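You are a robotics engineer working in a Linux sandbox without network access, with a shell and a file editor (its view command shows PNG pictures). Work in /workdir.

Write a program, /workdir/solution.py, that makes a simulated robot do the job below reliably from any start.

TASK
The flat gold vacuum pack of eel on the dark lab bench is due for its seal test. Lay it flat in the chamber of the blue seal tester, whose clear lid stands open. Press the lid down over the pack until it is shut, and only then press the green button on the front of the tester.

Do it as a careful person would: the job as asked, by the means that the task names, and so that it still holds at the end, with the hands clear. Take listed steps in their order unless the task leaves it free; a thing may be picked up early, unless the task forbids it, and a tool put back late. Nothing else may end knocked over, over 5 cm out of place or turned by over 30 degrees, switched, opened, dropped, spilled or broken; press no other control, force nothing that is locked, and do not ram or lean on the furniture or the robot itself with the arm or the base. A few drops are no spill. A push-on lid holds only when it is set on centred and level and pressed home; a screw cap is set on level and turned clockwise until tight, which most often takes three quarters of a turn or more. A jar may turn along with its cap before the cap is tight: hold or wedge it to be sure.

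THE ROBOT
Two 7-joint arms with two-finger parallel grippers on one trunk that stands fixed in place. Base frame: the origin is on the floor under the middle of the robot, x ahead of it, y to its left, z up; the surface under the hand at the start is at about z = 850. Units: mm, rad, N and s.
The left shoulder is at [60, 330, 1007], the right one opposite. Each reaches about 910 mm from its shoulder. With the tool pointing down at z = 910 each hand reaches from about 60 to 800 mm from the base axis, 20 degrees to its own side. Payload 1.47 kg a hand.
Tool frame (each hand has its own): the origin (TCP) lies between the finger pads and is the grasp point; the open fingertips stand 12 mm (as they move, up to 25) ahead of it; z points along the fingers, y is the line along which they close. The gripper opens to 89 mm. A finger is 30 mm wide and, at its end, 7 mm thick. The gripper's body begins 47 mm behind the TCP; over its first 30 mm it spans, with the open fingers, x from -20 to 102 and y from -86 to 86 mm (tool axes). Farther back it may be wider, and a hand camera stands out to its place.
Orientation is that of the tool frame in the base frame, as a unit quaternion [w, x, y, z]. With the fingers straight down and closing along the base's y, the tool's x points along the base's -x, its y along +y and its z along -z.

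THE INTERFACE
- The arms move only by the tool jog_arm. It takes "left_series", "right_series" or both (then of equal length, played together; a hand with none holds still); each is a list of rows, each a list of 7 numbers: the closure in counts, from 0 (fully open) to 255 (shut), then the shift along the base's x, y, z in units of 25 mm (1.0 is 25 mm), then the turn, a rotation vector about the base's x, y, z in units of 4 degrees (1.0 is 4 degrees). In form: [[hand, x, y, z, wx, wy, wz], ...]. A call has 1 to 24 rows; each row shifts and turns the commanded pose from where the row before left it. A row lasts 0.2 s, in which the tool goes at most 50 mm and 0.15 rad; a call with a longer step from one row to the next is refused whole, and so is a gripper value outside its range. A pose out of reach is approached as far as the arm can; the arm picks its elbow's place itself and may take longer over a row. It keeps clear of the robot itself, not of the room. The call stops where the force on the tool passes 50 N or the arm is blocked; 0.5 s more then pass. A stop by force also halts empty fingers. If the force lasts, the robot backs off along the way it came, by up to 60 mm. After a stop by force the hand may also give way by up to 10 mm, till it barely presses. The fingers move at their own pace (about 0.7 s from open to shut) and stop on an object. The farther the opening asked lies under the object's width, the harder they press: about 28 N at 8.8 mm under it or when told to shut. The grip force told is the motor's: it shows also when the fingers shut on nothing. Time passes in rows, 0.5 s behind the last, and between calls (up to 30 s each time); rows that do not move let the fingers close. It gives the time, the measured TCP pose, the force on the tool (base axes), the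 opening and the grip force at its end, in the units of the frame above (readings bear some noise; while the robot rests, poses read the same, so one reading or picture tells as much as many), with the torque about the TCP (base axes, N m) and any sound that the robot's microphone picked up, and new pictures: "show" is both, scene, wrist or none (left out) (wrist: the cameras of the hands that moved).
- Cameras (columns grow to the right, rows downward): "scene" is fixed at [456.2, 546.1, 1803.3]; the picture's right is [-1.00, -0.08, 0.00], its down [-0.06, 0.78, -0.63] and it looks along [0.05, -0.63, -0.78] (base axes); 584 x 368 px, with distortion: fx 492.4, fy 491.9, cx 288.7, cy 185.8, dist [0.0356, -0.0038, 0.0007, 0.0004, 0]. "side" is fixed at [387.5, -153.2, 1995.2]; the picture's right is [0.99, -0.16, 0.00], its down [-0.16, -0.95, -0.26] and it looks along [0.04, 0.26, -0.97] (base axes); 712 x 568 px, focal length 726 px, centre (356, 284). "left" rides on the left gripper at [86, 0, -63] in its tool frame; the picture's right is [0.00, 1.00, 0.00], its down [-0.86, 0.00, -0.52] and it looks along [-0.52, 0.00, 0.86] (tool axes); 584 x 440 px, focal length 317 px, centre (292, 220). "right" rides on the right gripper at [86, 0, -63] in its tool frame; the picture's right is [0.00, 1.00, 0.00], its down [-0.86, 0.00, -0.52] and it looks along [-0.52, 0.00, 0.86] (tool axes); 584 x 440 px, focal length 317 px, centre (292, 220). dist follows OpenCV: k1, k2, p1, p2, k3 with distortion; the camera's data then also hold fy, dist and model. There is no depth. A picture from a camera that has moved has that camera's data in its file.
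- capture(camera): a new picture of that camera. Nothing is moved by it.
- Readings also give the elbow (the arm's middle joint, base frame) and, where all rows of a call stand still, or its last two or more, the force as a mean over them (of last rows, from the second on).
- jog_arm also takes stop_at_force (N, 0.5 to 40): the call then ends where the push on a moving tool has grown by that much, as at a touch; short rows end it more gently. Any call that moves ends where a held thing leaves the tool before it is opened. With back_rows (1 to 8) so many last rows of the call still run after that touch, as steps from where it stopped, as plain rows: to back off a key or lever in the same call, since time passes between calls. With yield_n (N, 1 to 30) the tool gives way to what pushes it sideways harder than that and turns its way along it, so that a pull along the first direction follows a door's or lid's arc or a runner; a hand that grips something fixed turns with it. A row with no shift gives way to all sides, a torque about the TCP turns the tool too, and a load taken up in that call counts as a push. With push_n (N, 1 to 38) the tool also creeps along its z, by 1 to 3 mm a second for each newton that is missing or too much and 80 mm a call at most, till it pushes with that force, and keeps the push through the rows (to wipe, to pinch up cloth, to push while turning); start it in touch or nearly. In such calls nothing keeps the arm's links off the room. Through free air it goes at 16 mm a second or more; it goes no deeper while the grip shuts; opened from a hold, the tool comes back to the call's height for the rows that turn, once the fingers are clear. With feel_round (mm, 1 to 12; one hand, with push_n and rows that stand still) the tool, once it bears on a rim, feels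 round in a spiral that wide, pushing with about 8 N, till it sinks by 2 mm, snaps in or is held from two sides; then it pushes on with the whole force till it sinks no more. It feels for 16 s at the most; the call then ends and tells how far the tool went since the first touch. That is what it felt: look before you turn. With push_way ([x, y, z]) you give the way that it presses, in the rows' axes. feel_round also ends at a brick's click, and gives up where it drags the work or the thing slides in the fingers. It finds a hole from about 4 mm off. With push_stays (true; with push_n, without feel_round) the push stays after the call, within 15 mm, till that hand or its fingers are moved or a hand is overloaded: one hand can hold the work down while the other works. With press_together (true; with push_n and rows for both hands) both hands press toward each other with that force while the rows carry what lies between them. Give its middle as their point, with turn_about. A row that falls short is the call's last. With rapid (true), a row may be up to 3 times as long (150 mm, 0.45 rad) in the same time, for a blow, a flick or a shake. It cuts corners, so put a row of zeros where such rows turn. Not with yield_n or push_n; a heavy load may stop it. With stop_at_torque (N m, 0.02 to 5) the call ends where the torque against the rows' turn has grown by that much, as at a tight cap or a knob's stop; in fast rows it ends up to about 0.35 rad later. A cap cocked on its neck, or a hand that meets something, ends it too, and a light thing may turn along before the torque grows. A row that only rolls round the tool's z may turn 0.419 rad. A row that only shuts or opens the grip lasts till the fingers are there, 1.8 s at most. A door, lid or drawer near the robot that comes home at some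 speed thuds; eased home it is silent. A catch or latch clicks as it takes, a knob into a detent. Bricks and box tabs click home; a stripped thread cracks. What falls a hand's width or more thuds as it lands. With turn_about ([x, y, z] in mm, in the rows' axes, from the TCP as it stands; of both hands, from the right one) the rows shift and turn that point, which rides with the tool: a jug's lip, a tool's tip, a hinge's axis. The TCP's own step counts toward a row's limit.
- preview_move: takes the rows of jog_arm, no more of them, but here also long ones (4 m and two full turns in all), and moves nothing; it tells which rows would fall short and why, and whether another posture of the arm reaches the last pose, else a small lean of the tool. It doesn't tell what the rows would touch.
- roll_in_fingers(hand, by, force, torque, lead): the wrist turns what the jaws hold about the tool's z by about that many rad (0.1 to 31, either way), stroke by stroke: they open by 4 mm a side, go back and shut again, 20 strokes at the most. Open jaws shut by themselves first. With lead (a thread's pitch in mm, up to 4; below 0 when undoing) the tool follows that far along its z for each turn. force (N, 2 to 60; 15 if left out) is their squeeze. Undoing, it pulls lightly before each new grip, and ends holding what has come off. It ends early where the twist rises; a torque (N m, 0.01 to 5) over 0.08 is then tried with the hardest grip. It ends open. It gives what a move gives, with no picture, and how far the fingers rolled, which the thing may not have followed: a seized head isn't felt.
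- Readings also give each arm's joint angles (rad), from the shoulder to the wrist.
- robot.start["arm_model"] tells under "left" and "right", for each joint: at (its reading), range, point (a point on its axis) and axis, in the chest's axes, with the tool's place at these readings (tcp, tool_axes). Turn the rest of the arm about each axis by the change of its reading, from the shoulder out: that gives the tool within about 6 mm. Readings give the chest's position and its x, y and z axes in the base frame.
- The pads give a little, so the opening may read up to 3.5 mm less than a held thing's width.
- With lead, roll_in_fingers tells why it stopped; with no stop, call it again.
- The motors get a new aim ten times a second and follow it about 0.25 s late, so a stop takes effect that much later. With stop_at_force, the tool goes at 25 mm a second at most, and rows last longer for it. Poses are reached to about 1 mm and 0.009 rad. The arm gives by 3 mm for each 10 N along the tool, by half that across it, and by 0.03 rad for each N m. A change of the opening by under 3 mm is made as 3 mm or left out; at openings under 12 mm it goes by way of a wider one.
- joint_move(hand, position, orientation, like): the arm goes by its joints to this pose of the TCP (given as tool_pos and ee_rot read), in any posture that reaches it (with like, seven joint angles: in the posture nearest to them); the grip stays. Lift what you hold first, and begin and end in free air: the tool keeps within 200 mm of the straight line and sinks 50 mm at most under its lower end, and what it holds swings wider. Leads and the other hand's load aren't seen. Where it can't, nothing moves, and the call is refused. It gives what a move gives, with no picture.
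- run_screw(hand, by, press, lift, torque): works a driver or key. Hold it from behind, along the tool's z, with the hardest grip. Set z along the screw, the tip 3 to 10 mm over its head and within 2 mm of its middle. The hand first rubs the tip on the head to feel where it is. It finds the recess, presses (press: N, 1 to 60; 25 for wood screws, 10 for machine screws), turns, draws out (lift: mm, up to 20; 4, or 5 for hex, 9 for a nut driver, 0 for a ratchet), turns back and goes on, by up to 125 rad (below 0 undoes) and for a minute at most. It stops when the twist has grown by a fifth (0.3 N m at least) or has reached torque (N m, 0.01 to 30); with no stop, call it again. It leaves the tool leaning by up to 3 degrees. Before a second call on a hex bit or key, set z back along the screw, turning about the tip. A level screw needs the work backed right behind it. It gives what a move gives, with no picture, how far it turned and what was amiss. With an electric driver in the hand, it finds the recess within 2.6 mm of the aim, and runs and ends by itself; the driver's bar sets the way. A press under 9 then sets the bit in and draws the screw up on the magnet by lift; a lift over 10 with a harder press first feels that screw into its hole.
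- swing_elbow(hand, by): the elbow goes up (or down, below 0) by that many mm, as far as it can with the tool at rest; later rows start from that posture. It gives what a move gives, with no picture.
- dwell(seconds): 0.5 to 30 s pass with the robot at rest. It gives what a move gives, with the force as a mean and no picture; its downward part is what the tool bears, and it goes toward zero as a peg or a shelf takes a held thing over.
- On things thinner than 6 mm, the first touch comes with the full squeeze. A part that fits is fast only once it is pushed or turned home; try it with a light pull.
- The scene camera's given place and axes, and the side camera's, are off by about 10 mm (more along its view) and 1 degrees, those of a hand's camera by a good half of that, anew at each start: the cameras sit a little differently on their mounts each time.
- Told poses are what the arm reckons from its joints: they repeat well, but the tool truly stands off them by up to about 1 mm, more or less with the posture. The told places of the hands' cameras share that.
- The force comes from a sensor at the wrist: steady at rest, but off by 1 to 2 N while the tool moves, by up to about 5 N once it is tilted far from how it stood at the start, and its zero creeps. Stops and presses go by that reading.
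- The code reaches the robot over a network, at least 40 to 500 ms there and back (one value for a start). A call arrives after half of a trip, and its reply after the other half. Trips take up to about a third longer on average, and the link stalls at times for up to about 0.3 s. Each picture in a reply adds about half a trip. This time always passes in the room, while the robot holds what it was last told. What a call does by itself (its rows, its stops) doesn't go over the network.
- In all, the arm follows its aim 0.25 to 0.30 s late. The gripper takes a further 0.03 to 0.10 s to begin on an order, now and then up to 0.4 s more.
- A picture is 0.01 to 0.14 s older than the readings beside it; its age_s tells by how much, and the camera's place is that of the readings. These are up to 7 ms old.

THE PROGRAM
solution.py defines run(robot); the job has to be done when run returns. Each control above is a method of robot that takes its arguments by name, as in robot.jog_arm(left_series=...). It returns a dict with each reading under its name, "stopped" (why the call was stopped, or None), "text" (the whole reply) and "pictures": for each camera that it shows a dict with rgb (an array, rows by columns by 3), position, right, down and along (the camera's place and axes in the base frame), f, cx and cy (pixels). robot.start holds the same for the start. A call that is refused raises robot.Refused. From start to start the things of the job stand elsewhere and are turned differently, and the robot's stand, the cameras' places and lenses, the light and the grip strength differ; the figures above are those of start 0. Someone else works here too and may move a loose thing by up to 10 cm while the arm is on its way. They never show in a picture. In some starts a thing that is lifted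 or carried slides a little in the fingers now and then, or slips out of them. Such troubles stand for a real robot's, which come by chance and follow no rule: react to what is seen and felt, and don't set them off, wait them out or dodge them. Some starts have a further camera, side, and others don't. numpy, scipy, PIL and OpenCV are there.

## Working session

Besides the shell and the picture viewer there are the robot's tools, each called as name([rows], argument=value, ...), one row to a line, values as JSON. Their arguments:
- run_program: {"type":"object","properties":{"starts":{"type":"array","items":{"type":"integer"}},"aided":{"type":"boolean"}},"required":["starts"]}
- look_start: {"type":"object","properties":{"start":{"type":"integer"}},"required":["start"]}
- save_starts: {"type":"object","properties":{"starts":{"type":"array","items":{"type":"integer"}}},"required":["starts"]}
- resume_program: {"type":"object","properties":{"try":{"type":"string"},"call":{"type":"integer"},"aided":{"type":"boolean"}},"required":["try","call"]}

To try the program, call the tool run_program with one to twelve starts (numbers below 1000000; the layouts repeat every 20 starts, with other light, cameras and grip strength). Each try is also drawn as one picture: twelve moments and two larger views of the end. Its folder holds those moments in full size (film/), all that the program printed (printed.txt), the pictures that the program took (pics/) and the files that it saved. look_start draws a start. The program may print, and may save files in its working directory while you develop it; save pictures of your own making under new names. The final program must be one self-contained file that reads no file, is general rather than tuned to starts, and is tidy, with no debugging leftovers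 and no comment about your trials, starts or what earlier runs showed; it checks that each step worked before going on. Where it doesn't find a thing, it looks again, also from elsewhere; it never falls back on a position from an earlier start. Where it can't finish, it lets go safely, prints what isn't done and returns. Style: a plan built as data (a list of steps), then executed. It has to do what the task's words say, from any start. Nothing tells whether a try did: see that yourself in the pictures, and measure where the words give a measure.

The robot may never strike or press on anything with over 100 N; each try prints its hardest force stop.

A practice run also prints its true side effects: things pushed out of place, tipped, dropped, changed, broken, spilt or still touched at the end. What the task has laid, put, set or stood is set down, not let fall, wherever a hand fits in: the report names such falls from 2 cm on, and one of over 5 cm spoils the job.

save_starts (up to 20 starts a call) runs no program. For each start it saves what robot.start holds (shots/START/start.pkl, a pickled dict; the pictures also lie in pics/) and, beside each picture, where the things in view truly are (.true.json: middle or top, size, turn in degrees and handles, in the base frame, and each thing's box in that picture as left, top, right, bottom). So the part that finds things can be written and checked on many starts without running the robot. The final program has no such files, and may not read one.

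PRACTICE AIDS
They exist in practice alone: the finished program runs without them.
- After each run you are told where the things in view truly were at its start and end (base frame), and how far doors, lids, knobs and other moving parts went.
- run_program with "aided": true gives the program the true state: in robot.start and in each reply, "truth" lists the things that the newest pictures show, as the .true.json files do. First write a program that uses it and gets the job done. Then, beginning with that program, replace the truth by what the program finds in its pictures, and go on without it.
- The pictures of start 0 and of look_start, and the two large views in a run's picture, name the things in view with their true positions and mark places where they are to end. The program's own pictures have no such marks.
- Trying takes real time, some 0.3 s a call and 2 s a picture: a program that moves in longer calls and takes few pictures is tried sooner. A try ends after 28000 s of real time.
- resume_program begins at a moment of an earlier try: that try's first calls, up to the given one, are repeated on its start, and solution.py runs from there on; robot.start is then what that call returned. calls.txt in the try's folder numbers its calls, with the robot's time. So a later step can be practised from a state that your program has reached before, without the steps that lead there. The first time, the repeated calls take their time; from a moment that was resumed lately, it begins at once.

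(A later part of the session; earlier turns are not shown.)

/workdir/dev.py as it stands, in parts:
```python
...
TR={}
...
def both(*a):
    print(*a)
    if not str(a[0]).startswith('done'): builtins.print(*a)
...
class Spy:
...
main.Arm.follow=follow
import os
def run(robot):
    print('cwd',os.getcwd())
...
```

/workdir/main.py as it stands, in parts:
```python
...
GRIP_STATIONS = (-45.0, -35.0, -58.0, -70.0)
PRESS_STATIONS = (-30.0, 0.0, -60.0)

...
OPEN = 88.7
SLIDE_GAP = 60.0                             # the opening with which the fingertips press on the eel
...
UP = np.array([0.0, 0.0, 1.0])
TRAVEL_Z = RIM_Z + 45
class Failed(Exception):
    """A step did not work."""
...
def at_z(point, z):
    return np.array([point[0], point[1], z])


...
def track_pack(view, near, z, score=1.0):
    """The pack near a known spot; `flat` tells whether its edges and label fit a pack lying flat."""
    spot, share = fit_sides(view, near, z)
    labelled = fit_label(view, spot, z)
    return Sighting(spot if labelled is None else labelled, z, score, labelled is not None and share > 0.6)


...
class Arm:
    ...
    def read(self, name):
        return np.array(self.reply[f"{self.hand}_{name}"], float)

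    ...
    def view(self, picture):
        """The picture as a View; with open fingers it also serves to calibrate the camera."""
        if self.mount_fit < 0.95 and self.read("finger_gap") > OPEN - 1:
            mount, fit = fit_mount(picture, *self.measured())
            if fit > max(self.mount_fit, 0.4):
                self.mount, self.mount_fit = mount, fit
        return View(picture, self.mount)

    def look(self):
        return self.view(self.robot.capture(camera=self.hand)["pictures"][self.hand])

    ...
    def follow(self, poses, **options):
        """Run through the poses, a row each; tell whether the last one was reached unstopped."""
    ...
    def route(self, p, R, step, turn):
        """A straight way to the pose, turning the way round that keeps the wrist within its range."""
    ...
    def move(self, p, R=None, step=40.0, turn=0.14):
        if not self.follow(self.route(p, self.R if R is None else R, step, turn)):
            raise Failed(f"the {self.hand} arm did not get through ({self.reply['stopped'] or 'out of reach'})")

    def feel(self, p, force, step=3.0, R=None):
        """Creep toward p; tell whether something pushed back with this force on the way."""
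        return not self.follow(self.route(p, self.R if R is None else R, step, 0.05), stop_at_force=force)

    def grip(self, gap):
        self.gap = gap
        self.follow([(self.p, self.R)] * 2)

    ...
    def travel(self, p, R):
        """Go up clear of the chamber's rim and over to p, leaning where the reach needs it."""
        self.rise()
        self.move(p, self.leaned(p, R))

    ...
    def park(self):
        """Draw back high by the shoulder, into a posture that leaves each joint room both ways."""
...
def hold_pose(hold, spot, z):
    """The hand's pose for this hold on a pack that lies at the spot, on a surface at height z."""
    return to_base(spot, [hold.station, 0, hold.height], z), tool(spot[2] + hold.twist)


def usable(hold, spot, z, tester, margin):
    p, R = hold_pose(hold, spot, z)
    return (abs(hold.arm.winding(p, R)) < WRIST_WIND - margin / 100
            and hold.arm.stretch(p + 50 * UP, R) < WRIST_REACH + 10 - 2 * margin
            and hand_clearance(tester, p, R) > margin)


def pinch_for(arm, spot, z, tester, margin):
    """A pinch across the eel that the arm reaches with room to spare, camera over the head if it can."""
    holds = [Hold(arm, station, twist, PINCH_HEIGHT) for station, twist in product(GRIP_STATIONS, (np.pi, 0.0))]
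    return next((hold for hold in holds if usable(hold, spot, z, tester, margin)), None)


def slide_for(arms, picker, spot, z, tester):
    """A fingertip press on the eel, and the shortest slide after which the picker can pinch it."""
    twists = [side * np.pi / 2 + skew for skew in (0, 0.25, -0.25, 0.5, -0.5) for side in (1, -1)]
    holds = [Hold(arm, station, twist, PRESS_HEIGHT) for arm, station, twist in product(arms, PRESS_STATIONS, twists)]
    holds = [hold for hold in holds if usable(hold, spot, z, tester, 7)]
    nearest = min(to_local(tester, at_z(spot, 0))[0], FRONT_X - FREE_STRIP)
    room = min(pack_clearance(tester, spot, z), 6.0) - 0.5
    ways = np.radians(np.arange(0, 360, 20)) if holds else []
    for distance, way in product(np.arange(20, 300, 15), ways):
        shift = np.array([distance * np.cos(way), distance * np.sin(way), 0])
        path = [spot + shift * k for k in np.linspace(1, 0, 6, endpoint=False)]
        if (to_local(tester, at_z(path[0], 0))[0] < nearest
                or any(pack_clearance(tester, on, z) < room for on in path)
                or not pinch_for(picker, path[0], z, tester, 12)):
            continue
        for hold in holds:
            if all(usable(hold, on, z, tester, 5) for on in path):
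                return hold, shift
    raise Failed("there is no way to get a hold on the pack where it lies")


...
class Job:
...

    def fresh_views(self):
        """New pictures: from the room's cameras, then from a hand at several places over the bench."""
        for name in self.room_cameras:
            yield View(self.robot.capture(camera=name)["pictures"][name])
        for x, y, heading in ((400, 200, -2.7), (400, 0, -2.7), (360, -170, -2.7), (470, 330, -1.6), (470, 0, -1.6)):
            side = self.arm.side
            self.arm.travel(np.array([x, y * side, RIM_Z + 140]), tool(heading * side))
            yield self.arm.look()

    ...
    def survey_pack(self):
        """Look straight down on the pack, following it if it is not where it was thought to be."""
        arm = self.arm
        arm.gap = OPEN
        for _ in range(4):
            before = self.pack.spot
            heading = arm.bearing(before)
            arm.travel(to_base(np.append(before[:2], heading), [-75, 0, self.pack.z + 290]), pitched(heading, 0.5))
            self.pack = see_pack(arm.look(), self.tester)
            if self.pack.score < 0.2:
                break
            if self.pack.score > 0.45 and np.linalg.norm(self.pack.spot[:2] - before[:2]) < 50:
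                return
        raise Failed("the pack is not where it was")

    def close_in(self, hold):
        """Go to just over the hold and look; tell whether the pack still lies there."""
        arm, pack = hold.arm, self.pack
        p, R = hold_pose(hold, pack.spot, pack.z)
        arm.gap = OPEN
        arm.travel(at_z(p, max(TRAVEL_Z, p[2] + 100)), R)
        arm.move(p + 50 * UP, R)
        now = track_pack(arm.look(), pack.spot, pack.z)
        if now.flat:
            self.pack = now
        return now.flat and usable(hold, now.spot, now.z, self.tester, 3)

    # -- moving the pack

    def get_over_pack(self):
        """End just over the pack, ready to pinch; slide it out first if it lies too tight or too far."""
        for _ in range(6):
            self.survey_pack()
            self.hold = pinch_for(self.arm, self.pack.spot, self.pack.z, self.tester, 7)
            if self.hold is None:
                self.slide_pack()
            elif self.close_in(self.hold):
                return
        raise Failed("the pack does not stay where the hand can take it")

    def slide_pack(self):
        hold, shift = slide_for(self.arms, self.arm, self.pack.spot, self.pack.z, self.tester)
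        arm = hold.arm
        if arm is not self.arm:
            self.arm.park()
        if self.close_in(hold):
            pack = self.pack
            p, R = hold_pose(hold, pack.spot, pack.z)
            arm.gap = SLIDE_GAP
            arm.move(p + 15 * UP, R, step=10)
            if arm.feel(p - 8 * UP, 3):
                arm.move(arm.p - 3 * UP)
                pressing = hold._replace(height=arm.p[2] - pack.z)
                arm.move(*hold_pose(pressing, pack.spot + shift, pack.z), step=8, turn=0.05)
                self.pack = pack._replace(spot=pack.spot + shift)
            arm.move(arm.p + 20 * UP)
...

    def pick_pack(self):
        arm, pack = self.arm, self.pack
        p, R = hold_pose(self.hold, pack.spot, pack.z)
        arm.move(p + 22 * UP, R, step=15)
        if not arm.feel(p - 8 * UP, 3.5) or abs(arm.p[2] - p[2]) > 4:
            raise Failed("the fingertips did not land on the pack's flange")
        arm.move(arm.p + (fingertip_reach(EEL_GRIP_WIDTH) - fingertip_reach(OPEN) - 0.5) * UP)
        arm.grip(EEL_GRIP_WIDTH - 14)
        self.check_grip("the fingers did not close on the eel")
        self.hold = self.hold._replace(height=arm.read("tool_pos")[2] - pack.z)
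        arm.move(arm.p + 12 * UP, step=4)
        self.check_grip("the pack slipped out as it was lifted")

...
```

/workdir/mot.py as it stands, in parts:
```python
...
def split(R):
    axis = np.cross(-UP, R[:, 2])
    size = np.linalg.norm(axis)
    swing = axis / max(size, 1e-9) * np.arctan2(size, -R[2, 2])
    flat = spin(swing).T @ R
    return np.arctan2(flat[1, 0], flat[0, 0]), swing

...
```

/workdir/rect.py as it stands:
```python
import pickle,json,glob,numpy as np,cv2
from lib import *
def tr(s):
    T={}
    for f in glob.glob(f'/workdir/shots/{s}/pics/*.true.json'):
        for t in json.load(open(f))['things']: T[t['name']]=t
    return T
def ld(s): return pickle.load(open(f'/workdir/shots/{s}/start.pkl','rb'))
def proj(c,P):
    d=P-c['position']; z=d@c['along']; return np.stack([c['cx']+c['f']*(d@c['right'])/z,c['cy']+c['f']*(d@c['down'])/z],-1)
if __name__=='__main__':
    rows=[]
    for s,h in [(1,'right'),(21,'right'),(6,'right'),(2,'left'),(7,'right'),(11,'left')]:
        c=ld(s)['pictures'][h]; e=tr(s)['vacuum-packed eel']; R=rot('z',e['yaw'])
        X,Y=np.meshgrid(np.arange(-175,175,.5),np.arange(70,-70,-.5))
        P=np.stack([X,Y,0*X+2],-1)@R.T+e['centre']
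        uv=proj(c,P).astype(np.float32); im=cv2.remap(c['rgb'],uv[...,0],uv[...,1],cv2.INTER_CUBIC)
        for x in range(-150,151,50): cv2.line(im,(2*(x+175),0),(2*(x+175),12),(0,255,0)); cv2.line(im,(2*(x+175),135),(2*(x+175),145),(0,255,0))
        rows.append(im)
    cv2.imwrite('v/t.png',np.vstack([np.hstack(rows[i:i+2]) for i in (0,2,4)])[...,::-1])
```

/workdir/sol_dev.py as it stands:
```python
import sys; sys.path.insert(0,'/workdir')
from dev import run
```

resume_program(try="017_start22", call=95, aided=true)

```text
start 22: the program ran to its end; ended at 280 s after 84 calls; force stops 0; side effects: none; picture: runs/020_start22/film.png
truly, at the start (base frame, mm): vacuum-packed eel middle [420.0, 222.0, 858.0], turned -87.0 degrees; seal tester chamber top [640.0, 100.0, 972.0], turned -90.0 degrees; seal tester lid middle [769.0, 100.0, 1165.0], turned to 96.0 degrees (shut 0.0, open 96.0); seal tester test button middle [482.0, -40.0, 925.0], slid to -0.0 (shut 0.0, open 4.0); seal tester power switch middle [479.0, 250.0, 915.0], turned to 90.0 degrees (shut 0.0, open 90.0)
truly, at the end (base frame, mm): vacuum-packed eel middle [352.0, 201.0, 858.0], turned -77.0 degrees; seal tester chamber top [640.0, 100.0, 972.0], turned -90.0 degrees; seal tester lid middle [769.0, 100.0, 1165.0], turned to 96.0 degrees (shut 0.0, open 96.0); seal tester test button middle [482.0, -40.0, 925.0], slid to -0.0 (shut 0.0, open 4.0); seal tester power switch middle [479.0, 250.0, 915.0], turned to 90.0 degrees (shut 0.0, open 90.0); north lab bench fifth unit top drawer middle [529.0, 400.0, 703.0], slid to 0.0 (shut 0.0, open 432.0); wiping cloth middle [747.0, 399.0, 852.0], its own corners [[695.0, 289.0, 851.0], [700.0, 288.0, 852.0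], [699.0, 506.0, 853.0], [696.0, 508.0, 851.0]], 55% lying open; hygiene swab middle [390.0, 700.0, 856.0], turned -90.0 degrees; north lab bench fifth unit second drawer middle [529.0, 400.0, 528.0], slid to 0.0 (shut 0.0, open 432.0); hygiene swab middle [440.0, 700.0, 856.0], turned -90.0 degrees
truly, parts that move: seal tester lid turns from 0 (shut) to 96 (open) degrees: 96 at the start, 96 to 96 on the way, 96 at the end; seal tester test button slides from 0 (shut) to 4 (open) mm: -0 at the start, -0 to -0 on the way, -0 at the end; seal tester power switch turns from 0 (shut) to 90 (open) degrees: 90 at the start, 90 to 90 on the way, 90 at the end; north lab bench fifth unit top drawer slides from 0 (shut) to 432 (open) mm: 0 at the start, 0 to 0 on the way, 0 at the end; north lab bench fifth unit second drawer slides from 0 (shut) to 432 (open) mm: 0 at the start, 0 to 0 on the way, 0 at the end
stops 0 gripF 1.2 60.5
-30 -1.07 3 [-2.   0.7  7.1] [0.01 0.1  0.  ] [0.7 1.8 6.7] want [-10. -15.] 17 got [-14. -17.] 10
stops 1 gripF 5.4 55.8
-30 -1.07 6 [-1.1  1.1 11.4] [0.04 0.25 0.02] [ 1.1  2.2 15.1] want [-10.  15.] -17 got [-2.  6.] -3
stops 1 gripF 6.3 58.5
-30 -1.07 9 [-5.2  0.3 22.5] [0.22 0.38 0.1 ] [-0.8 -1.1 18.3] want [-10.  15.] 17 got [-10.   5.] 1
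stops 1 gripF 4.0 61.2
-45 -1.07 6 [-5.5  0.3 17.8] [0.17 0.24 0.04] [ 1.5  2.2 11.6] want [-10. -15.] 17 got [-10. -18.] 12
stops 1 gripF 3.0 61.6
-60 -1.07 6 [0.1 0.  7.3] [-0.08  0.02  0.01] [ 0.1  0.8 11.2] want [-10.  15.] -17 got [0. 8.] -11
stops 0 gripF 1.6 60.8
-30 -1.57 3 [-2.4  0.9  7.3] [0.13 0.06 0.03] [ 0.  -1.6  5.8] want [-10.  15.] -17 got [-2.  6.] -2
stops 1 gripF 7.0 61.2
-30 -1.57 6 [-2.3  0.6 11.7] [0.03 0.19 0.01] [-0.3  2.4 15. ] want [-10.  15.] 17 got [-10.   2.] 4
stops 1 gripF 7.0 62.4
-30 -1.57 9 [-1.9  4.2 20.7] [ 0.26  0.33 -0.05] [-3.8 -0.3 20.1] want [ 0. 15.] -17 got [3. 8.] -3
stops 0 gripF 3.8 56.6
-60 -1.57 6 [-1.8  1.3 12.9] [0.11 0.22 0.02] [-1.9  1.5 14.8] want [  0. -15.] 17 got [  0. -19.] 16
stops 1 gripF 2.8 61.2
-45 -1.57 6 [-0.5  1.2 11.2] [ 0.08  0.19 -0.08] [-0.4 -0.7 10. ] want [ 0. 15.] -17 got [ 4. 13.] -9
```

```bash
cd /workdir && cp solution.py exp_slide.py && cp sol_dev.py solution.py && python3 - <<'E'
s=open('main.py').read()
s=s.replace("""    for distance, way in product(np.arange(20, 300, 15), ways):
        shift = np.array([distance * np.cos(way), distance * np.sin(way), 0])
""","""    for turn, distance, way in product((0, 0.3, -0.3), np.arange(20, 300, 15), ways):
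        shift = np.array([distance * np.cos(way), distance * np.sin(way), turn])
""")
s=s.replace("PRESS_STATIONS = (-30.0, 0.0, -60.0)","PRESS_STATIONS = (-45.0, -60.0, -25.0, 0.0)")
s=s.replace('''and the shortest slide after which the picker can pinch it."""''','''and the shortest slide, straight if it can be, that lets the picker pinch."""''')
a=s.index("    def close_in(self, hold):"); b=s.index("    def pick_pack(self):")
s=s[:a]+'''    def close_in(self, hold):
        """Go to just over the hold and look; tell whether the pack still lies there."""
        arm, pack = hold.arm, self.pack
        p, R = hold_pose(hold, pack.spot, pack.z)
        self.make_way_for(arm)
        arm.gap = OPEN
        arm.travel(at_z(p, max(TRAVEL_Z, p[2] + 100)), R)
        arm.move(p + 50 * UP, R)
        now = track_pack(arm.look(), pack.spot, pack.z)
        if now.flat:
            self.pack = now
        return now.flat

    # -- moving the pack

    def get_over_pack(self):
        """End just over the pack, ready to pinch; slide it out first if it lies too tight or too far."""
        self.survey_pack()
        for margin in np.linspace(7, 11, 8):
            hold, shift = pinch_for(self.arm, self.pack.spot, self.pack.z, self.tester, margin), None
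            if hold is None:
                hold, shift = slide_for(self.arms, self.arm, self.pack.spot, self.pack.z, self.tester)
            if not self.close_in(hold):
                self.survey_pack()
            elif usable(hold, self.pack.spot, self.pack.z, self.tester, 3):
                if shift is None:
                    self.hold = hold
                    return
                self.slide_pack(hold, shift)
                self.survey_pack()
        raise Failed("the pack does not stay where the hand can take it")

    def slide_pack(self, hold, shift):
        arm, pack = hold.arm, self.pack
        p, R = hold_pose(hold, pack.spot, pack.z)
        arm.gap = SLIDE_GAP
        arm.move(p + 15 * UP, R, step=10)
        if arm.feel(p - 8 * UP, 3):
            arm.move(arm.p - 3 * UP)
            pressing = hold._replace(height=arm.p[2] - pack.z)
            arm.move(*hold_pose(pressing, pack.spot + shift, pack.z), step=8, turn=0.05)
            self.pack = pack._replace(spot=pack.spot + shift)
        arm.move(arm.p + 20 * UP)

'''+s[b:]
s=s.replace('''    def fresh_views(self):''','''    def make_way_for(self, arm):
        for other in self.arms:
            if other is not arm:
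                other.park()

    def fresh_views(self):''')
s=s.replace('''        arm = self.arm
        arm.gap = OPEN
        for _ in range(4):
            before''','''        arm = self.arm
        self.make_way_for(arm)
        arm.gap = OPEN
        for _ in range(4):
            before''')
open('main.py','w').write(s)

s=open('dev.py').read()
s=s[:s.index("import os\n")]+'''import os,json,pickle,cv2
from copy import copy
_tp=main.track_pack; NN=[0]
def tp(view,near,z,*a):
    o=_tp(view,near,z,*a)
    v=copy(view); v.rgb=cv2.imencode('.png',view.rgb)[1]
    pickle.dump(dict(view=v.__dict__,near=near,z=z,out=tuple(o),truth=TR.get('vacuum-packed eel'),chamber=TR.get('seal tester chamber')),open('tp_%02d.pkl'%NN[0],'wb')); NN[0]+=1
    return o
main.track_pack=tp
def hook(cfg):
    """practice only: let the pack go once on the way, to exercise the recovery"""
    _carry=main.Job.carry; st={'n':0,'done':False}
    def carry(self,over,R):
        st['n']+=1
        if not st['done'] and st['n']==cfg['leg']:
            st['done']=True; arm=self.arm
            if 'x' in cfg:
                o=np.array(over,float); o[0]=self.tester[0]+cfg['x']; _carry(self,o,R)
            else:
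                r=arm.route(main.at_z(over,arm.p[2]),R,25,0.11); arm.follow(r[:max(1,int(len(r)*cfg['k']))])
            arm.grip(main.OPEN); self.robot.dwell(seconds=1.5); arm.look()
            both('DROP',cfg,TR.get('vacuum-packed eel'))
            if cfg.get('end'): arm.park(); raise SystemExit
            raise main.Failed('dropped on purpose')
        return _carry(self,over,R)
    main.Job.carry=carry
def run(robot):
    n=os.getcwd().split('start')[-1]
    cfg=json.load(open('/workdir/hook.json')).get(n)
    if cfg: hook(cfg)
    try: main.run(Spy(robot))
    except SystemExit: pass
'''
open('dev.py','w').write(s)
import json
xs=[-190,-165,-150,-138,-125,-112,-100,-88,-75,-62]
st=[44,45,46,47,49,52,53,55,56,43]
json.dump({str(a):dict(leg=3,x=x,end=1) for a,x in zip(st,xs)},open('hook.json','w'))
E
python3 t_plan.py | tail -4
```

```text
17 [590. 100.] [ 403. -212.] -12 pinch -45 3.1
18 [590.  50.] [335. -78.] -120 slide left -45 -1.32 [-15.32  12.86   0.  ] cpu0.3
19 [640. 100.] [394. 175.] -85 slide left -45 -1.32 [-26.81  22.5    0.  ] cpu0.6
Counter({'pinch': 98, 'slide left': 14, 'slide right': 10})
```

run_program(starts=[30,22,44,45,46,47,49,52,53,55,56,43], aided=true)

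```text
start 30: the program ran to its end; ended at 176 s after 80 calls; force stops 0; side effects: none; picture: runs/021_start30/film.png
truly, at the start (base frame, mm): vacuum-packed eel middle [331.0, 105.0, 858.0], turned -116.0 degrees; seal tester chamber top [590.0, 150.0, 972.0], turned -90.0 degrees; seal tester lid middle [719.0, 150.0, 1165.0], turned to 96.0 degrees (shut 0.0, open 96.0); seal tester test button middle [432.0, 10.0, 925.0], slid to -0.0 (shut 0.0, open 4.0); seal tester power switch middle [429.0, 300.0, 915.0], turned to 90.0 degrees (shut 0.0, open 90.0)
truly, at the end (base frame, mm): vacuum-packed eel middle [587.0, 146.0, 980.0], turned -91.0 degrees; seal tester chamber top [590.0, 150.0, 972.0], turned -90.0 degrees; seal tester lid middle [590.0, 150.0, 1031.0], turned to -0.0 degrees (shut 0.0, open 96.0); seal tester test button middle [432.0, 10.0, 925.0], slid to -0.0 (shut 0.0, open 4.0); seal tester power switch middle [429.0, 300.0, 915.0], turned to 90.0 degrees (shut 0.0, open 90.0)
truly, parts that move: seal tester lid turns from 0 (shut) to 96 (open) degrees: 96 at the start, -0 to 96 on the way, -0 at the end; seal tester test button slides from 0 (shut) to 4 (open) mm: -0 at the start, -0 to 2.7 on the way, -0 at the end; seal tester power switch turns from 0 (shut) to 90 (open) degrees: 90 at the start, 90 to 90 on the way, 90 at the end; north lab bench sixth unit top drawer slides from 0 (shut) to 432 (open) mm: 0 at the start, 0 to 0 on the way, 0 at the end; north lab bench fifth unit top drawer slides from 0 (shut) to 432 (open) mm: 0 at the start, 0 to 0 on the way, 0 at the end

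start 22: the program ran to its end; ended at 238 s after 130 calls; force stops 0; side effects: none; picture: runs/021_start22/film.png
truly, at the start (base frame, mm): vacuum-packed eel middle [420.0, 222.0, 858.0], turned -87.0 degrees; seal tester chamber top [640.0, 100.0, 972.0], turned -90.0 degrees; seal tester lid middle [769.0, 100.0, 1165.0], turned to 96.0 degrees (shut 0.0, open 96.0); seal tester test button middle [482.0, -40.0, 925.0], slid to -0.0 (shut 0.0, open 4.0); seal tester power switch middle [479.0, 250.0, 915.0], turned to 90.0 degrees (shut 0.0, open 90.0)
truly, at the end (base frame, mm): vacuum-packed eel middle [635.0, 99.0, 980.0], turned -90.0 degrees; seal tester chamber top [640.0, 100.0, 972.0], turned -90.0 degrees; seal tester lid middle [640.0, 100.0, 1031.0], turned to -0.0 degrees (shut 0.0, open 96.0); seal tester test button middle [482.0, -40.0, 925.0], slid to -0.0 (shut 0.0, open 4.0)
truly, parts that move: seal tester lid turns from 0 (shut) to 96 (open) degrees: 96 at the start, -0 to 96 on the way, -0 at the end; seal tester test button slides from 0 (shut) to 4 (open) mm: -0 at the start, -0 to 3 on the way, -0 at the end; seal tester power switch turns from 0 (shut) to 90 (open) degrees: 90 at the start, 90 to 90 on the way, 90 at the end; north lab bench fifth unit top drawer slides from 0 (shut) to 432 (open) mm: 0 at the start, 0 to 0 on the way, 0 at the end; north lab bench fifth unit second drawer slides from 0 (shut) to 432 (open) mm: 0 at the start, 0 to 0 on the way, 0 at the end; north lab bench sixth unit top drawer slides from 0 (shut) to 432 (open) mm: 0 at the start, 0 to 0 on the way, 0 at the end
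could not bring the pack over the chamber: the left arm did not get through (stopped in row 7 (left hand): the held thing left the tool; the commanded pose is now the measured one)
could not bring the pack over the chamber: the left arm did not get through (stopped in row 8 (left hand): the held thing left the tool; the commanded pose is now the measured one)

start 44: the program ran to its end; ended at 79 s after 35 calls; force stops 0; side effects: lab pack was dropped, not set down; vacuum-packed eel was let fall 18 cm into its place; picture: runs/021_start44/film.png
truly, at the start (base frame, mm): vacuum-packed eel middle [465.0, -165.0, 858.0], turned 1.0 degrees; seal tester chamber top [640.0, 150.0, 972.0], turned -90.0 degrees; seal tester lid middle [769.0, 150.0, 1165.0], turned to 96.0 degrees (shut 0.0, open 96.0); seal tester test button middle [482.0, 10.0, 925.0], slid to -0.0 (shut 0.0, open 4.0); seal tester power switch middle [479.0, 300.0, 915.0], turned to 90.0 degrees (shut 0.0, open 90.0)
truly, at the end (base frame, mm): vacuum-packed eel middle [390.0, 160.0, 862.0], turned 91.0 degrees; seal tester chamber top [640.0, 150.0, 972.0], turned -90.0 degrees; seal tester lid middle [769.0, 150.0, 1165.0], turned to 96.0 degrees (shut 0.0, open 96.0); seal tester test button middle [482.0, 10.0, 925.0], slid to -0.0 (shut 0.0, open 4.0); seal tester power switch middle [479.0, 300.0, 915.0], turned to 90.0 degrees (shut 0.0, open 90.0)
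truly, parts that move: seal tester lid turns from 0 (shut) to 96 (open) degrees: 96 at the start, 96 to 96 on the way, 96 at the end; seal tester test button slides from 0 (shut) to 4 (open) mm: -0 at the start, -0 to -0 on the way, -0 at the end; seal tester power switch turns from 0 (shut) to 90 (open) degrees: 90 at the start, 90 to 90 on the way, 90 at the end; north lab bench sixth unit top drawer slides from 0 (shut) to 432 (open) mm: 0 at the start, 0 to 0 on the way, 0 at the end
DROP {'leg': 3, 'x': -190, 'end': 1} {'name': 'vacuum-packed eel', 'centre': [390.0, 160.0, 862.0], 'size': [300.0, 104.0, 16.0], 'yaw': 91.0, 'tilt': 177, 'foot_top_z': [850.0, 873.0]}

start 45: the program ran to its end; ended at 70 s after 29 calls; force stops 0; side effects: lab pack was dropped, not set down; vacuum-packed eel was let fall 18 cm into its place; picture: runs/021_start45/film.png
truly, at the start (base frame, mm): vacuum-packed eel middle [432.0, -207.0, 858.0], turned -119.0 degrees; seal tester chamber top [690.0, 50.0, 972.0], turned -90.0 degrees; seal tester lid middle [819.0, 50.0, 1165.0], turned to 96.0 degrees (shut 0.0, open 96.0); seal tester test button middle [532.0, -90.0, 925.0], slid to -0.0 (shut 0.0, open 4.0); seal tester power switch middle [529.0, 200.0, 915.0], turned to 90.0 degrees (shut 0.0, open 90.0)
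truly, at the end (base frame, mm): vacuum-packed eel middle [424.0, 45.0, 862.0], turned -79.0 degrees; seal tester chamber top [690.0, 50.0, 972.0], turned -90.0 degrees; seal tester lid middle [819.0, 50.0, 1165.0], turned to 96.0 degrees (shut 0.0, open 96.0); seal tester test button middle [532.0, -90.0, 925.0], slid to -0.0 (shut 0.0, open 4.0)
truly, parts that move: seal tester lid turns from 0 (shut) to 96 (open) degrees: 96 at the start, 96 to 96 on the way, 96 at the end; seal tester test button slides from 0 (shut) to 4 (open) mm: -0 at the start, -0 to -0 on the way, -0 at the end; seal tester power switch turns from 0 (shut) to 90 (open) degrees: 90 at the start, 90 to 90 on the way, 90 at the end; north lab bench sixth unit top drawer slides from 0 (shut) to 432 (open) mm: 0 at the start, 0 to 0 on the way, 0 at the end; north lab bench fifth unit top drawer slides from 0 (shut) to 432 (open) mm: 0 at the start, 0 to 0 on the way, 0 at the end
DROP {'leg': 3, 'x': -165, 'end': 1} {'name': 'vacuum-packed eel', 'centre': [424.0, 45.0, 862.0], 'size': [300.0, 104.0, 16.0], 'yaw': -79.0, 'tilt': 177, 'foot_top_z': [850.0, 873.0]}

start 46: the program ran to its end; ended at 59 s after 28 calls; force stops 0; side effects: lab pack on the floor; lab pack was dropped, not set down; picture: runs/021_start46/film.png
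truly, at the start (base frame, mm): vacuum-packed eel middle [327.0, -70.0, 858.0], turned 68.0 degrees; seal tester chamber top [590.0, 150.0, 972.0], turned -90.0 degrees; seal tester lid middle [719.0, 150.0, 1165.0], turned to 96.0 degrees (shut 0.0, open 96.0); seal tester test button middle [432.0, 10.0, 925.0], slid to -0.0 (shut 0.0, open 4.0); seal tester power switch middle [429.0, 300.0, 915.0], turned to 90.0 degrees (shut 0.0, open 90.0)
truly, at the end (base frame, mm): vacuum-packed eel middle [81.0, 353.0, 8.0], turned 21.0 degrees; seal tester chamber top [590.0, 150.0, 972.0], turned -90.0 degrees; seal tester lid middle [719.0, 150.0, 1165.0], turned to 96.0 degrees (shut 0.0, open 96.0); seal tester test button middle [432.0, 10.0, 925.0], slid to -0.0 (shut 0.0, open 4.0); seal tester power switch middle [429.0, 300.0, 915.0], turned to 90.0 degrees (shut 0.0, open 90.0)
truly, parts that move: seal tester lid turns from 0 (shut) to 96 (open) degrees: 96 at the start, 96 to 96 on the way, 96 at the end; seal tester test button slides from 0 (shut) to 4 (open) mm: -0 at the start, -0 to -0 on the way, -0 at the end; seal tester power switch turns from 0 (shut) to 90 (open) degrees: 90 at the start, 90 to 90 on the way, 90 at the end; north lab bench sixth unit top drawer slides from 0 (shut) to 432 (open) mm: 0 at the start, 0 to 0 on the way, 0 at the end
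DROP {'leg': 3, 'x': -150, 'end': 1} {'name': 'vacuum-packed eel', 'centre': [81.0, 353.0, 8.0], 'size': [300.0, 104.0, 16.0], 'yaw': 21.0, 'tilt': 0, 'foot_top_z': [0.0, 16.0]}

start 47: the program ran to its end; ended at 88 s after 43 calls; force stops 0; side effects: lab pack was dropped, not set down; vacuum-packed eel was let fall 16 cm into its place; picture: runs/021_start47/film.png
truly, at the start (base frame, mm): vacuum-packed eel middle [426.0, -165.0, 858.0], turned 119.0 degrees; seal tester chamber top [640.0, 150.0, 972.0], turned -90.0 degrees; seal tester lid middle [769.0, 150.0, 1165.0], turned to 96.0 degrees (shut 0.0, open 96.0); seal tester test button middle [482.0, 10.0, 925.0], slid to -0.0 (shut 0.0, open 4.0); seal tester power switch middle [479.0, 300.0, 915.0], turned to 90.0 degrees (shut 0.0, open 90.0)
truly, at the end (base frame, mm): vacuum-packed eel middle [330.0, 146.0, 861.0], turned 73.0 degrees; seal tester chamber top [640.0, 150.0, 972.0], turned -90.0 degrees; seal tester lid middle [769.0, 150.0, 1165.0], turned to 96.0 degrees (shut 0.0, open 96.0); seal tester test button middle [482.0, 10.0, 925.0], slid to -0.0 (shut 0.0, open 4.0); seal tester power switch middle [479.0, 300.0, 915.0], turned to 90.0 degrees (shut 0.0, open 90.0)
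truly, parts that move: seal tester lid turns from 0 (shut) to 96 (open) degrees: 96 at the start, 96 to 96 on the way, 96 at the end; seal tester test button slides from 0 (shut) to 4 (open) mm: -0 at the start, -0 to -0 on the way, -0 at the end; seal tester power switch turns from 0 (shut) to 90 (open) degrees: 90 at the start, 90 to 90 on the way, 90 at the end; north lab bench sixth unit top drawer slides from 0 (shut) to 432 (open) mm: 0 at the start, 0 to 0 on the way, 0 at the end
could not bring the pack over the chamber: the left arm did not get through (stopped in row 9 (left hand): the held thing left the tool; the commanded pose is now the measured one)
DROP {'leg': 3, 'x': -138, 'end': 1} {'name': 'vacuum-packed eel', 'centre': [330.0, 146.0, 861.0], 'size': [300.0, 104.0, 16.0], 'yaw': 73.0, 'tilt': 177, 'foot_top_z': [847.0, 875.0]}

start 49: the program ran to its end; ended at 53 s after 26 calls; force stops 0; side effects: lab pack was dropped, not set down; vacuum-packed eel was let fall 16 cm into its place; picture: runs/021_start49/film.png
truly, at the start (base frame, mm): vacuum-packed eel middle [298.0, -3.0, 858.0], turned 93.0 degrees; seal tester chamber top [590.0, 150.0, 972.0], turned -90.0 degrees; seal tester lid middle [719.0, 150.0, 1165.0], turned to 96.0 degrees (shut 0.0, open 96.0); seal tester test button middle [432.0, 10.0, 925.0], slid to -0.0 (shut 0.0, open 4.0); seal tester power switch middle [429.0, 300.0, 915.0], turned to 90.0 degrees (shut 0.0, open 90.0)
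truly, at the end (base frame, mm): vacuum-packed eel middle [301.0, 147.0, 862.0], turned 98.0 degrees; seal tester chamber top [590.0, 150.0, 972.0], turned -90.0 degrees; seal tester lid middle [719.0, 150.0, 1165.0], turned to 96.0 degrees (shut 0.0, open 96.0); seal tester test button middle [432.0, 10.0, 925.0], slid to -0.0 (shut 0.0, open 4.0); seal tester power switch middle [429.0, 300.0, 915.0], turned to 90.0 degrees (shut 0.0, open 90.0)
truly, parts that move: seal tester lid turns from 0 (shut) to 96 (open) degrees: 96 at the start, 96 to 96 on the way, 96 at the end; seal tester test button slides from 0 (shut) to 4 (open) mm: -0 at the start, -0 to -0 on the way, -0 at the end; seal tester power switch turns from 0 (shut) to 90 (open) degrees: 90 at the start, 90 to 90 on the way, 90 at the end; north lab bench sixth unit top drawer slides from 0 (shut) to 432 (open) mm: 0 at the start, 0 to 0 on the way, 0 at the end
DROP {'leg': 3, 'x': -125, 'end': 1} {'name': 'vacuum-packed eel', 'centre': [301.0, 147.0, 862.0], 'size': [300.0, 104.0, 16.0], 'yaw': 98.0, 'tilt': 177, 'foot_top_z': [850.0, 873.0]}

start 52: the program ran to its end; ended at 95 s after 45 calls; force stops 0; side effects: none; picture: runs/021_start52/film.png
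truly, at the start (base frame, mm): vacuum-packed eel middle [380.0, -106.0, 858.0], turned -113.0 degrees; seal tester chamber top [640.0, 150.0, 972.0], turned -90.0 degrees; seal tester lid middle [769.0, 150.0, 1165.0], turned to 96.0 degrees (shut 0.0, open 96.0); seal tester test button middle [482.0, 10.0, 925.0], slid to -0.0 (shut 0.0, open 4.0); seal tester power switch middle [479.0, 300.0, 915.0], turned to 90.0 degrees (shut 0.0, open 90.0)
truly, at the end (base frame, mm): vacuum-packed eel middle [531.0, 158.0, 1028.0], turned -91.0 degrees; seal tester chamber top [640.0, 150.0, 972.0], turned -90.0 degrees; seal tester lid middle [769.0, 150.0, 1165.0], turned to 96.0 degrees (shut 0.0, open 96.0); seal tester test button middle [482.0, 10.0, 925.0], slid to -0.0 (shut 0.0, open 4.0); seal tester power switch middle [479.0, 300.0, 915.0], turned to 90.0 degrees (shut 0.0, open 90.0)
truly, parts that move: seal tester lid turns from 0 (shut) to 96 (open) degrees: 96 at the start, 96 to 96 on the way, 96 at the end; seal tester test button slides from 0 (shut) to 4 (open) mm: -0 at the start, -0 to -0 on the way, -0 at the end; seal tester power switch turns from 0 (shut) to 90 (open) degrees: 90 at the start, 90 to 90 on the way, 90 at the end; north lab bench sixth unit top drawer slides from 0 (shut) to 432 (open) mm: 0 at the start, 0 to 0 on the way, 0 at the end; north lab bench fifth unit top drawer slides from 0 (shut) to 432 (open) mm: 0 at the start, 0 to 0 on the way, 0 at the end
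could not bring the pack over the chamber: the left arm did not get through (stopped in row 7 (left hand): the held thing left the tool; the commanded pose is now the measured one)
DROP {'leg': 3, 'x': -112, 'end': 1} {'name': 'vacuum-packed eel', 'centre': [531.0, 158.0, 1028.0], 'size': [300.0, 104.0, 16.0], 'yaw': -91.0, 'tilt': 0, 'foot_top_z': [1020.0, 1036.0]}

start 53: the program ran to its end; ended at 64 s after 28 calls; force stops 0; side effects: lab pack doesn't lie flat; picture: runs/021_start53/film.png
truly, at the start (base frame, mm): vacuum-packed eel middle [388.0, -132.0, 858.0], turned -95.0 degrees; seal tester chamber top [640.0, 100.0, 972.0], turned -90.0 degrees; seal tester lid middle [769.0, 100.0, 1165.0], turned to 96.0 degrees (shut 0.0, open 96.0); seal tester test button middle [482.0, -40.0, 925.0], slid to -0.0 (shut 0.0, open 4.0); seal tester power switch middle [479.0, 250.0, 915.0], turned to 90.0 degrees (shut 0.0, open 90.0)
truly, at the end (base frame, mm): vacuum-packed eel middle [575.0, 97.0, 1005.0], turned -90.0 degrees; seal tester chamber top [640.0, 100.0, 972.0], turned -90.0 degrees; seal tester lid middle [769.0, 100.0, 1165.0], turned to 96.0 degrees (shut 0.0, open 96.0); seal tester test button middle [482.0, -40.0, 925.0], slid to -0.0 (shut 0.0, open 4.0)
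truly, parts that move: seal tester lid turns from 0 (shut) to 96 (open) degrees: 96 at the start, 96 to 96 on the way, 96 at the end; seal tester test button slides from 0 (shut) to 4 (open) mm: -0 at the start, -0 to -0 on the way, -0 at the end; seal tester power switch turns from 0 (shut) to 90 (open) degrees: 90 at the start, 90 to 90 on the way, 90 at the end; north lab bench sixth unit top drawer slides from 0 (shut) to 432 (open) mm: 0 at the start, 0 to 0 on the way, 0 at the end; north lab bench fifth unit top drawer slides from 0 (shut) to 432 (open) mm: 0 at the start, 0 to 0 on the way, 0 at the end
DROP {'leg': 3, 'x': -100, 'end': 1} {'name': 'vacuum-packed eel', 'centre': [575.0, 97.0, 1005.0], 'size': [300.0, 104.0, 16.0], 'yaw': -90.0, 'tilt': 31, 'foot_top_z': [972.0, 1039.0]}

start 55: the program ran to its end; ended at 196 s after 71 calls; force stops 0; side effects: none; picture: runs/021_start55/film.png
truly, at the start (base frame, mm): vacuum-packed eel middle [396.0, -229.0, 858.0], turned 46.0 degrees; seal tester chamber top [640.0, 100.0, 972.0], turned -90.0 degrees; seal tester lid middle [769.0, 100.0, 1165.0], turned to 96.0 degrees (shut 0.0, open 96.0); seal tester test button middle [482.0, -40.0, 925.0], slid to -0.0 (shut 0.0, open 4.0); seal tester power switch middle [479.0, 250.0, 915.0], turned to 90.0 degrees (shut 0.0, open 90.0)
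truly, at the end (base frame, mm): vacuum-packed eel middle [440.0, -261.0, 858.0], turned 47.0 degrees; seal tester chamber top [640.0, 100.0, 972.0], turned -90.0 degrees; seal tester lid middle [769.0, 100.0, 1165.0], turned to 96.0 degrees (shut 0.0, open 96.0); seal tester test button middle [482.0, -40.0, 925.0], slid to -0.0 (shut 0.0, open 4.0)
truly, parts that move: seal tester lid turns from 0 (shut) to 96 (open) degrees: 96 at the start, 96 to 96 on the way, 96 at the end; seal tester test button slides from 0 (shut) to 4 (open) mm: -0 at the start, -0 to -0 on the way, -0 at the end; seal tester power switch turns from 0 (shut) to 90 (open) degrees: 90 at the start, 90 to 90 on the way, 90 at the end; north lab bench sixth unit top drawer slides from 0 (shut) to 432 (open) mm: 0 at the start, 0 to 0 on the way, 0 at the end
could not get over the pack: the right arm did not get through (stopped in row 23 (right hand): the arm was blocked (forearm on something outside); the commanded pose is now the measured one)
could not get over the pack: the right arm did not get through (stopped in row 23 (right hand): the arm was blocked (forearm on something outside); the commanded pose is now the measured one)
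could not get over the pack: the right arm did not get through (stopped in row 23 (right hand): the arm was blocked; the commanded pose is now the measured one)
could not get over the pack: the right arm did not get through (stopped in row 23 (right hand): the arm was blocked (forearm on something outside); the commanded pose is now the measured one)
could not get over the pack: the right arm did not get through (stopped in row 23 (right hand): the arm was blocked; the commanded pose is now the measured one)
NOT DONE: find the pack; get over the pack; pick the pack up; bring the pack over the chamber; lay the pack in the chamber; check that the pack lies flat; take the lid's handle; lower the lid; press the lid shut; press the green button; clear the hands

start 56: the program ran to its end; ended at 66 s after 27 calls; force stops 0; side effects: lab pack was dropped, not set down; vacuum-packed eel was let fall 6 cm into its place; picture: runs/021_start56/film.png
truly, at the start (base frame, mm): vacuum-packed eel middle [354.0, -162.0, 858.0], turned 180.0 degrees; seal tester chamber top [590.0, 150.0, 972.0], turned -90.0 degrees; seal tester lid middle [719.0, 150.0, 1165.0], turned to 96.0 degrees (shut 0.0, open 96.0); seal tester test button middle [432.0, 10.0, 925.0], slid to -0.0 (shut 0.0, open 4.0); seal tester power switch middle [429.0, 300.0, 915.0], turned to 90.0 degrees (shut 0.0, open 90.0)
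truly, at the end (base frame, mm): vacuum-packed eel middle [544.0, 150.0, 980.0], turned -90.0 degrees; seal tester chamber top [590.0, 150.0, 972.0], turned -90.0 degrees; seal tester lid middle [719.0, 150.0, 1165.0], turned to 96.0 degrees (shut 0.0, open 96.0); seal tester test button middle [432.0, 10.0, 925.0], slid to -0.0 (shut 0.0, open 4.0); seal tester power switch middle [429.0, 300.0, 915.0], turned to 90.0 degrees (shut 0.0, open 90.0)
truly, parts that move: seal tester lid turns from 0 (shut) to 96 (open) degrees: 96 at the start, 96 to 96 on the way, 96 at the end; seal tester test button slides from 0 (shut) to 4 (open) mm: -0 at the start, -0 to -0 on the way, -0 at the end; seal tester power switch turns from 0 (shut) to 90 (open) degrees: 90 at the start, 90 to 90 on the way, 90 at the end; north lab bench sixth unit top drawer slides from 0 (shut) to 432 (open) mm: 0 at the start, 0 to 0 on the way, 0 at the end; north lab bench fifth unit top drawer slides from 0 (shut) to 432 (open) mm: 0 at the start, 0 to 0 on the way, 0 at the end
DROP {'leg': 3, 'x': -75, 'end': 1} {'name': 'vacuum-packed eel', 'centre': [544.0, 150.0, 980.0], 'size': [300.0, 104.0, 16.0], 'yaw': -90.0, 'tilt': 0, 'foot_top_z': [972.0, 988.0]}

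start 43: the program ran to its end; ended at 72 s after 28 calls; force stops 0; side effects: lab pack was dropped, not set down; vacuum-packed eel was let fall 6 cm into its place; picture: runs/021_start43/film.png
truly, at the start (base frame, mm): vacuum-packed eel middle [455.0, -274.0, 858.0], turned -39.0 degrees; seal tester chamber top [640.0, 50.0, 972.0], turned -90.0 degrees; seal tester lid middle [769.0, 50.0, 1165.0], turned to 96.0 degrees (shut 0.0, open 96.0); seal tester test button middle [482.0, -90.0, 925.0], slid to -0.0 (shut 0.0, open 4.0); seal tester power switch middle [479.0, 200.0, 915.0], turned to 90.0 degrees (shut 0.0, open 90.0); swab reader read button middle [562.0, 540.0, 920.0], slid to -0.0 (shut 0.0, open 4.0)
truly, at the end (base frame, mm): vacuum-packed eel middle [598.0, 55.0, 980.0], turned -90.0 degrees; seal tester chamber top [640.0, 50.0, 972.0], turned -90.0 degrees; seal tester lid middle [769.0, 50.0, 1165.0], turned to 96.0 degrees (shut 0.0, open 96.0); seal tester test button middle [482.0, -90.0, 925.0], slid to -0.0 (shut 0.0, open 4.0)
truly, parts that move: seal tester lid turns from 0 (shut) to 96 (open) degrees: 96 at the start, 96 to 96 on the way, 96 at the end; seal tester test button slides from 0 (shut) to 4 (open) mm: -0 at the start, -0 to -0 on the way, -0 at the end; seal tester power switch turns from 0 (shut) to 90 (open) degrees: 90 at the start, 90 to 90 on the way, 90 at the end; swab reader read button slides from 0 (shut) to 4 (open) mm: -0 at the start, -0 to -0 on the way, -0 at the end; north lab bench sixth unit top drawer slides from 0 (shut) to 432 (open) mm: 0 at the start, 0 to 0 on the way, 0 at the end; north lab bench fifth unit top drawer slides from 0 (shut) to 432 (open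) mm: 0 at the start, 0 to 0 on the way, 0 at the end
DROP {'leg': 3, 'x': -62, 'end': 1} {'name': 'vacuum-packed eel', 'centre': [598.0, 55.0, 980.0], 'size': [300.0, 104.0, 16.0], 'yaw': -90.0, 'tilt': 0, 'foot_top_z': [972.0, 988.0]}
```

```bash
cd /workdir && sed -n 10,48p runs/021_start55/log.txt | grep -v fit_ | cut -c1-175
```

```text
  #7 l n24 t26 [ 387.4  167.4 1132.3] F [-0.2  0.5  0.1] g 88.7 0.0 q [ 0.9 -0.4 -0.3  1.9 -0.1  1.6 -1.2] e [  35  391 1297]  
  #8 l n8 t28 [ 450.4  106.4 1090.2] F [ 0.  -0.1 -0.2] g 88.7 0.0 q [ 1.  -0.1 -0.5  1.8 -0.1  1.4 -2.3] e [  87  332 1303]  
  > see_tester (array([640.7, 102.2]), -0.47) cpu0.0
done: find the tester
  > track_pack [306.  261.3] 256 z850 score 0.13 flat 0.00 err [ -90.   490.3 -150.1] true [396.0, -229.0, 858.0] tilt 0 cpu0.0
  > track_pack [ 396.  -228.6] 47 z850 score 0.83 flat 1.00 err [-0.   0.4  0.5] true [396.0, -229.0, 858.0] tilt 0 cpu0.0
  > track_pack [ 570.3 -138.1] 148 z850 score 0.04 flat 0.00 err [174.3  90.9 102.4] true [396.0, -229.0, 858.0] tilt 0 cpu0.0
done: find the pack
  #10 l n17 t34 [ 357.6 -165.7 1138. ] F [ 0.2  0.3 -0.3] g 88.7 0.1 q [ 1.1 -0.  -0.1  1.8 -0.   0.9  0. ] e [  83  293 1301]  
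  > track_pack [ 393.  -226.9] 46 z850 score 0.76 flat 1.00 err [-3.   2.1  0.2] true [396.0, -229.0, 858.0] tilt 0 cpu0.0
  #12 l n13 t39 [ 361.6 -260.  1065.9] F [-0.1  0.1  0. ] g 88.7 0.2 q [ 1.1  0.6 -0.   0.9  0.   1.5 -1.2] e [ 158  135 1209]  
  #13 l n4 t41 [ 362.2 -260.2  914.1] F [-0.1  0.   0. ] g 88.7 0.1 q [ 1.1  0.7  0.   1.1 -0.   1.3 -1.2] e [ 168  119 1187]  
  > track_pack [ 395.1 -229.3] 43 z850 score 1.00 flat 0.00 err [-44.9  31.7  -3.7] true [440.0, -261.0, 858.0] tilt 0 cpu0.0
  #15 l n4 t43 [ 361.8 -259.7 1065. ] F [ 0.2 -0.2 -0.7] g 88.7 0.0 q [ 1.1  0.6  0.   0.9 -0.   1.5 -1.2] e [ 160  137 1210]  
  #16 l n13 t46 [ 353.7 -162.5 1137.9] F [ 0.4  0.2 -0.2] g 88.7 0.0 q [ 1.2 -0.  -0.1  1.8 -0.   0.9  0. ] e [  81  298 1302]  
  > track_pack [ 435.7 -258.5] 47 z850 score 0.76 flat 1.00 err [-4.3  2.5 -0.4] true [440.0, -261.0, 858.0] tilt 0 cpu0.0
  #18 l n2 t48 [ 394.9 -195.8 1138.3] F [0.1 0.3 0. ] g 88.7 0.1 q [ 1.1  0.1 -0.2  1.6  0.   0.9 -0. ] e [ 105  251 1291]  
  > track_pack [ 436.4 -259.7] 47 z850 score 0.76 flat 1.00 err [-3.6  1.3 -0.4] true [440.0, -261.0, 858.0] tilt 0 cpu0.0
  > slide_for ('right', -45.0, 1.5707963267948966, array([-6.1, 34.5,  0. ])) cpu0.1
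  #20 l n1 t51 [ 395.  -195.6 1149.4] F [0.3 0.1 0. ] g 88.7 0.1 q [ 1.1  0.1 -0.1  1.5  0.   1.  -0. ] e [ 105  251 1290]  
  #21 l n22 t56 [ 198.5  350.3 1255.5] F [ 0.2  0.1 -0.1] g 88.7 0.1 q [ 0.5 -0.9 -0.2  1.8 -0.2  2.2  1.9] e [-100  428 1238]  
  #22 joint_move l t58 [ 200.9  349.9 1257.2] q [-0.1 -0.8  0.   1.8 -0.   2.2  1.4] e [-113  306 1248] 
  #23 r n24 t64 [ 351.7 -309.7 1116.9] F [-0.4  0.2  0.4] g 88.7 0.0 q [ 0.9 -0.7 -0.5  2.1 -0.3  1.7 -0.9] e [ -27 -466 1257]  STOP stopped in row 23 (right hand): the arm wa
could not get over the pack: the right arm did not get through (stopped in row 23 (right hand): the arm was blocked (forearm on something outside); the commanded pose is now t
  #24 r n2 t65 [ 351.7 -309.8 1117. ] F [-0.5 -0.1  0.3] g 88.7 0.2 q [ 0.9 -0.7 -0.5  2.1 -0.3  1.7 -0.9] e [ -27 -466 1257]  
  #25 r n4 t66 [ 351.7 -309.4 1167.6] F [ 0.  -0.2  0. ] g 88.7 0.0 q [ 0.9 -0.7 -0.5  2.  -0.3  1.8 -0.9] e [ -15 -453 1267]  
  #26 r n21 t71 [ 200.1 -348.9 1257. ] F [-0.3  0.3  0.3] g 88.7 0.1 q [-0.2 -0.8  0.   1.8  0.   2.2  1.4] e [-113 -296 1247]  
```

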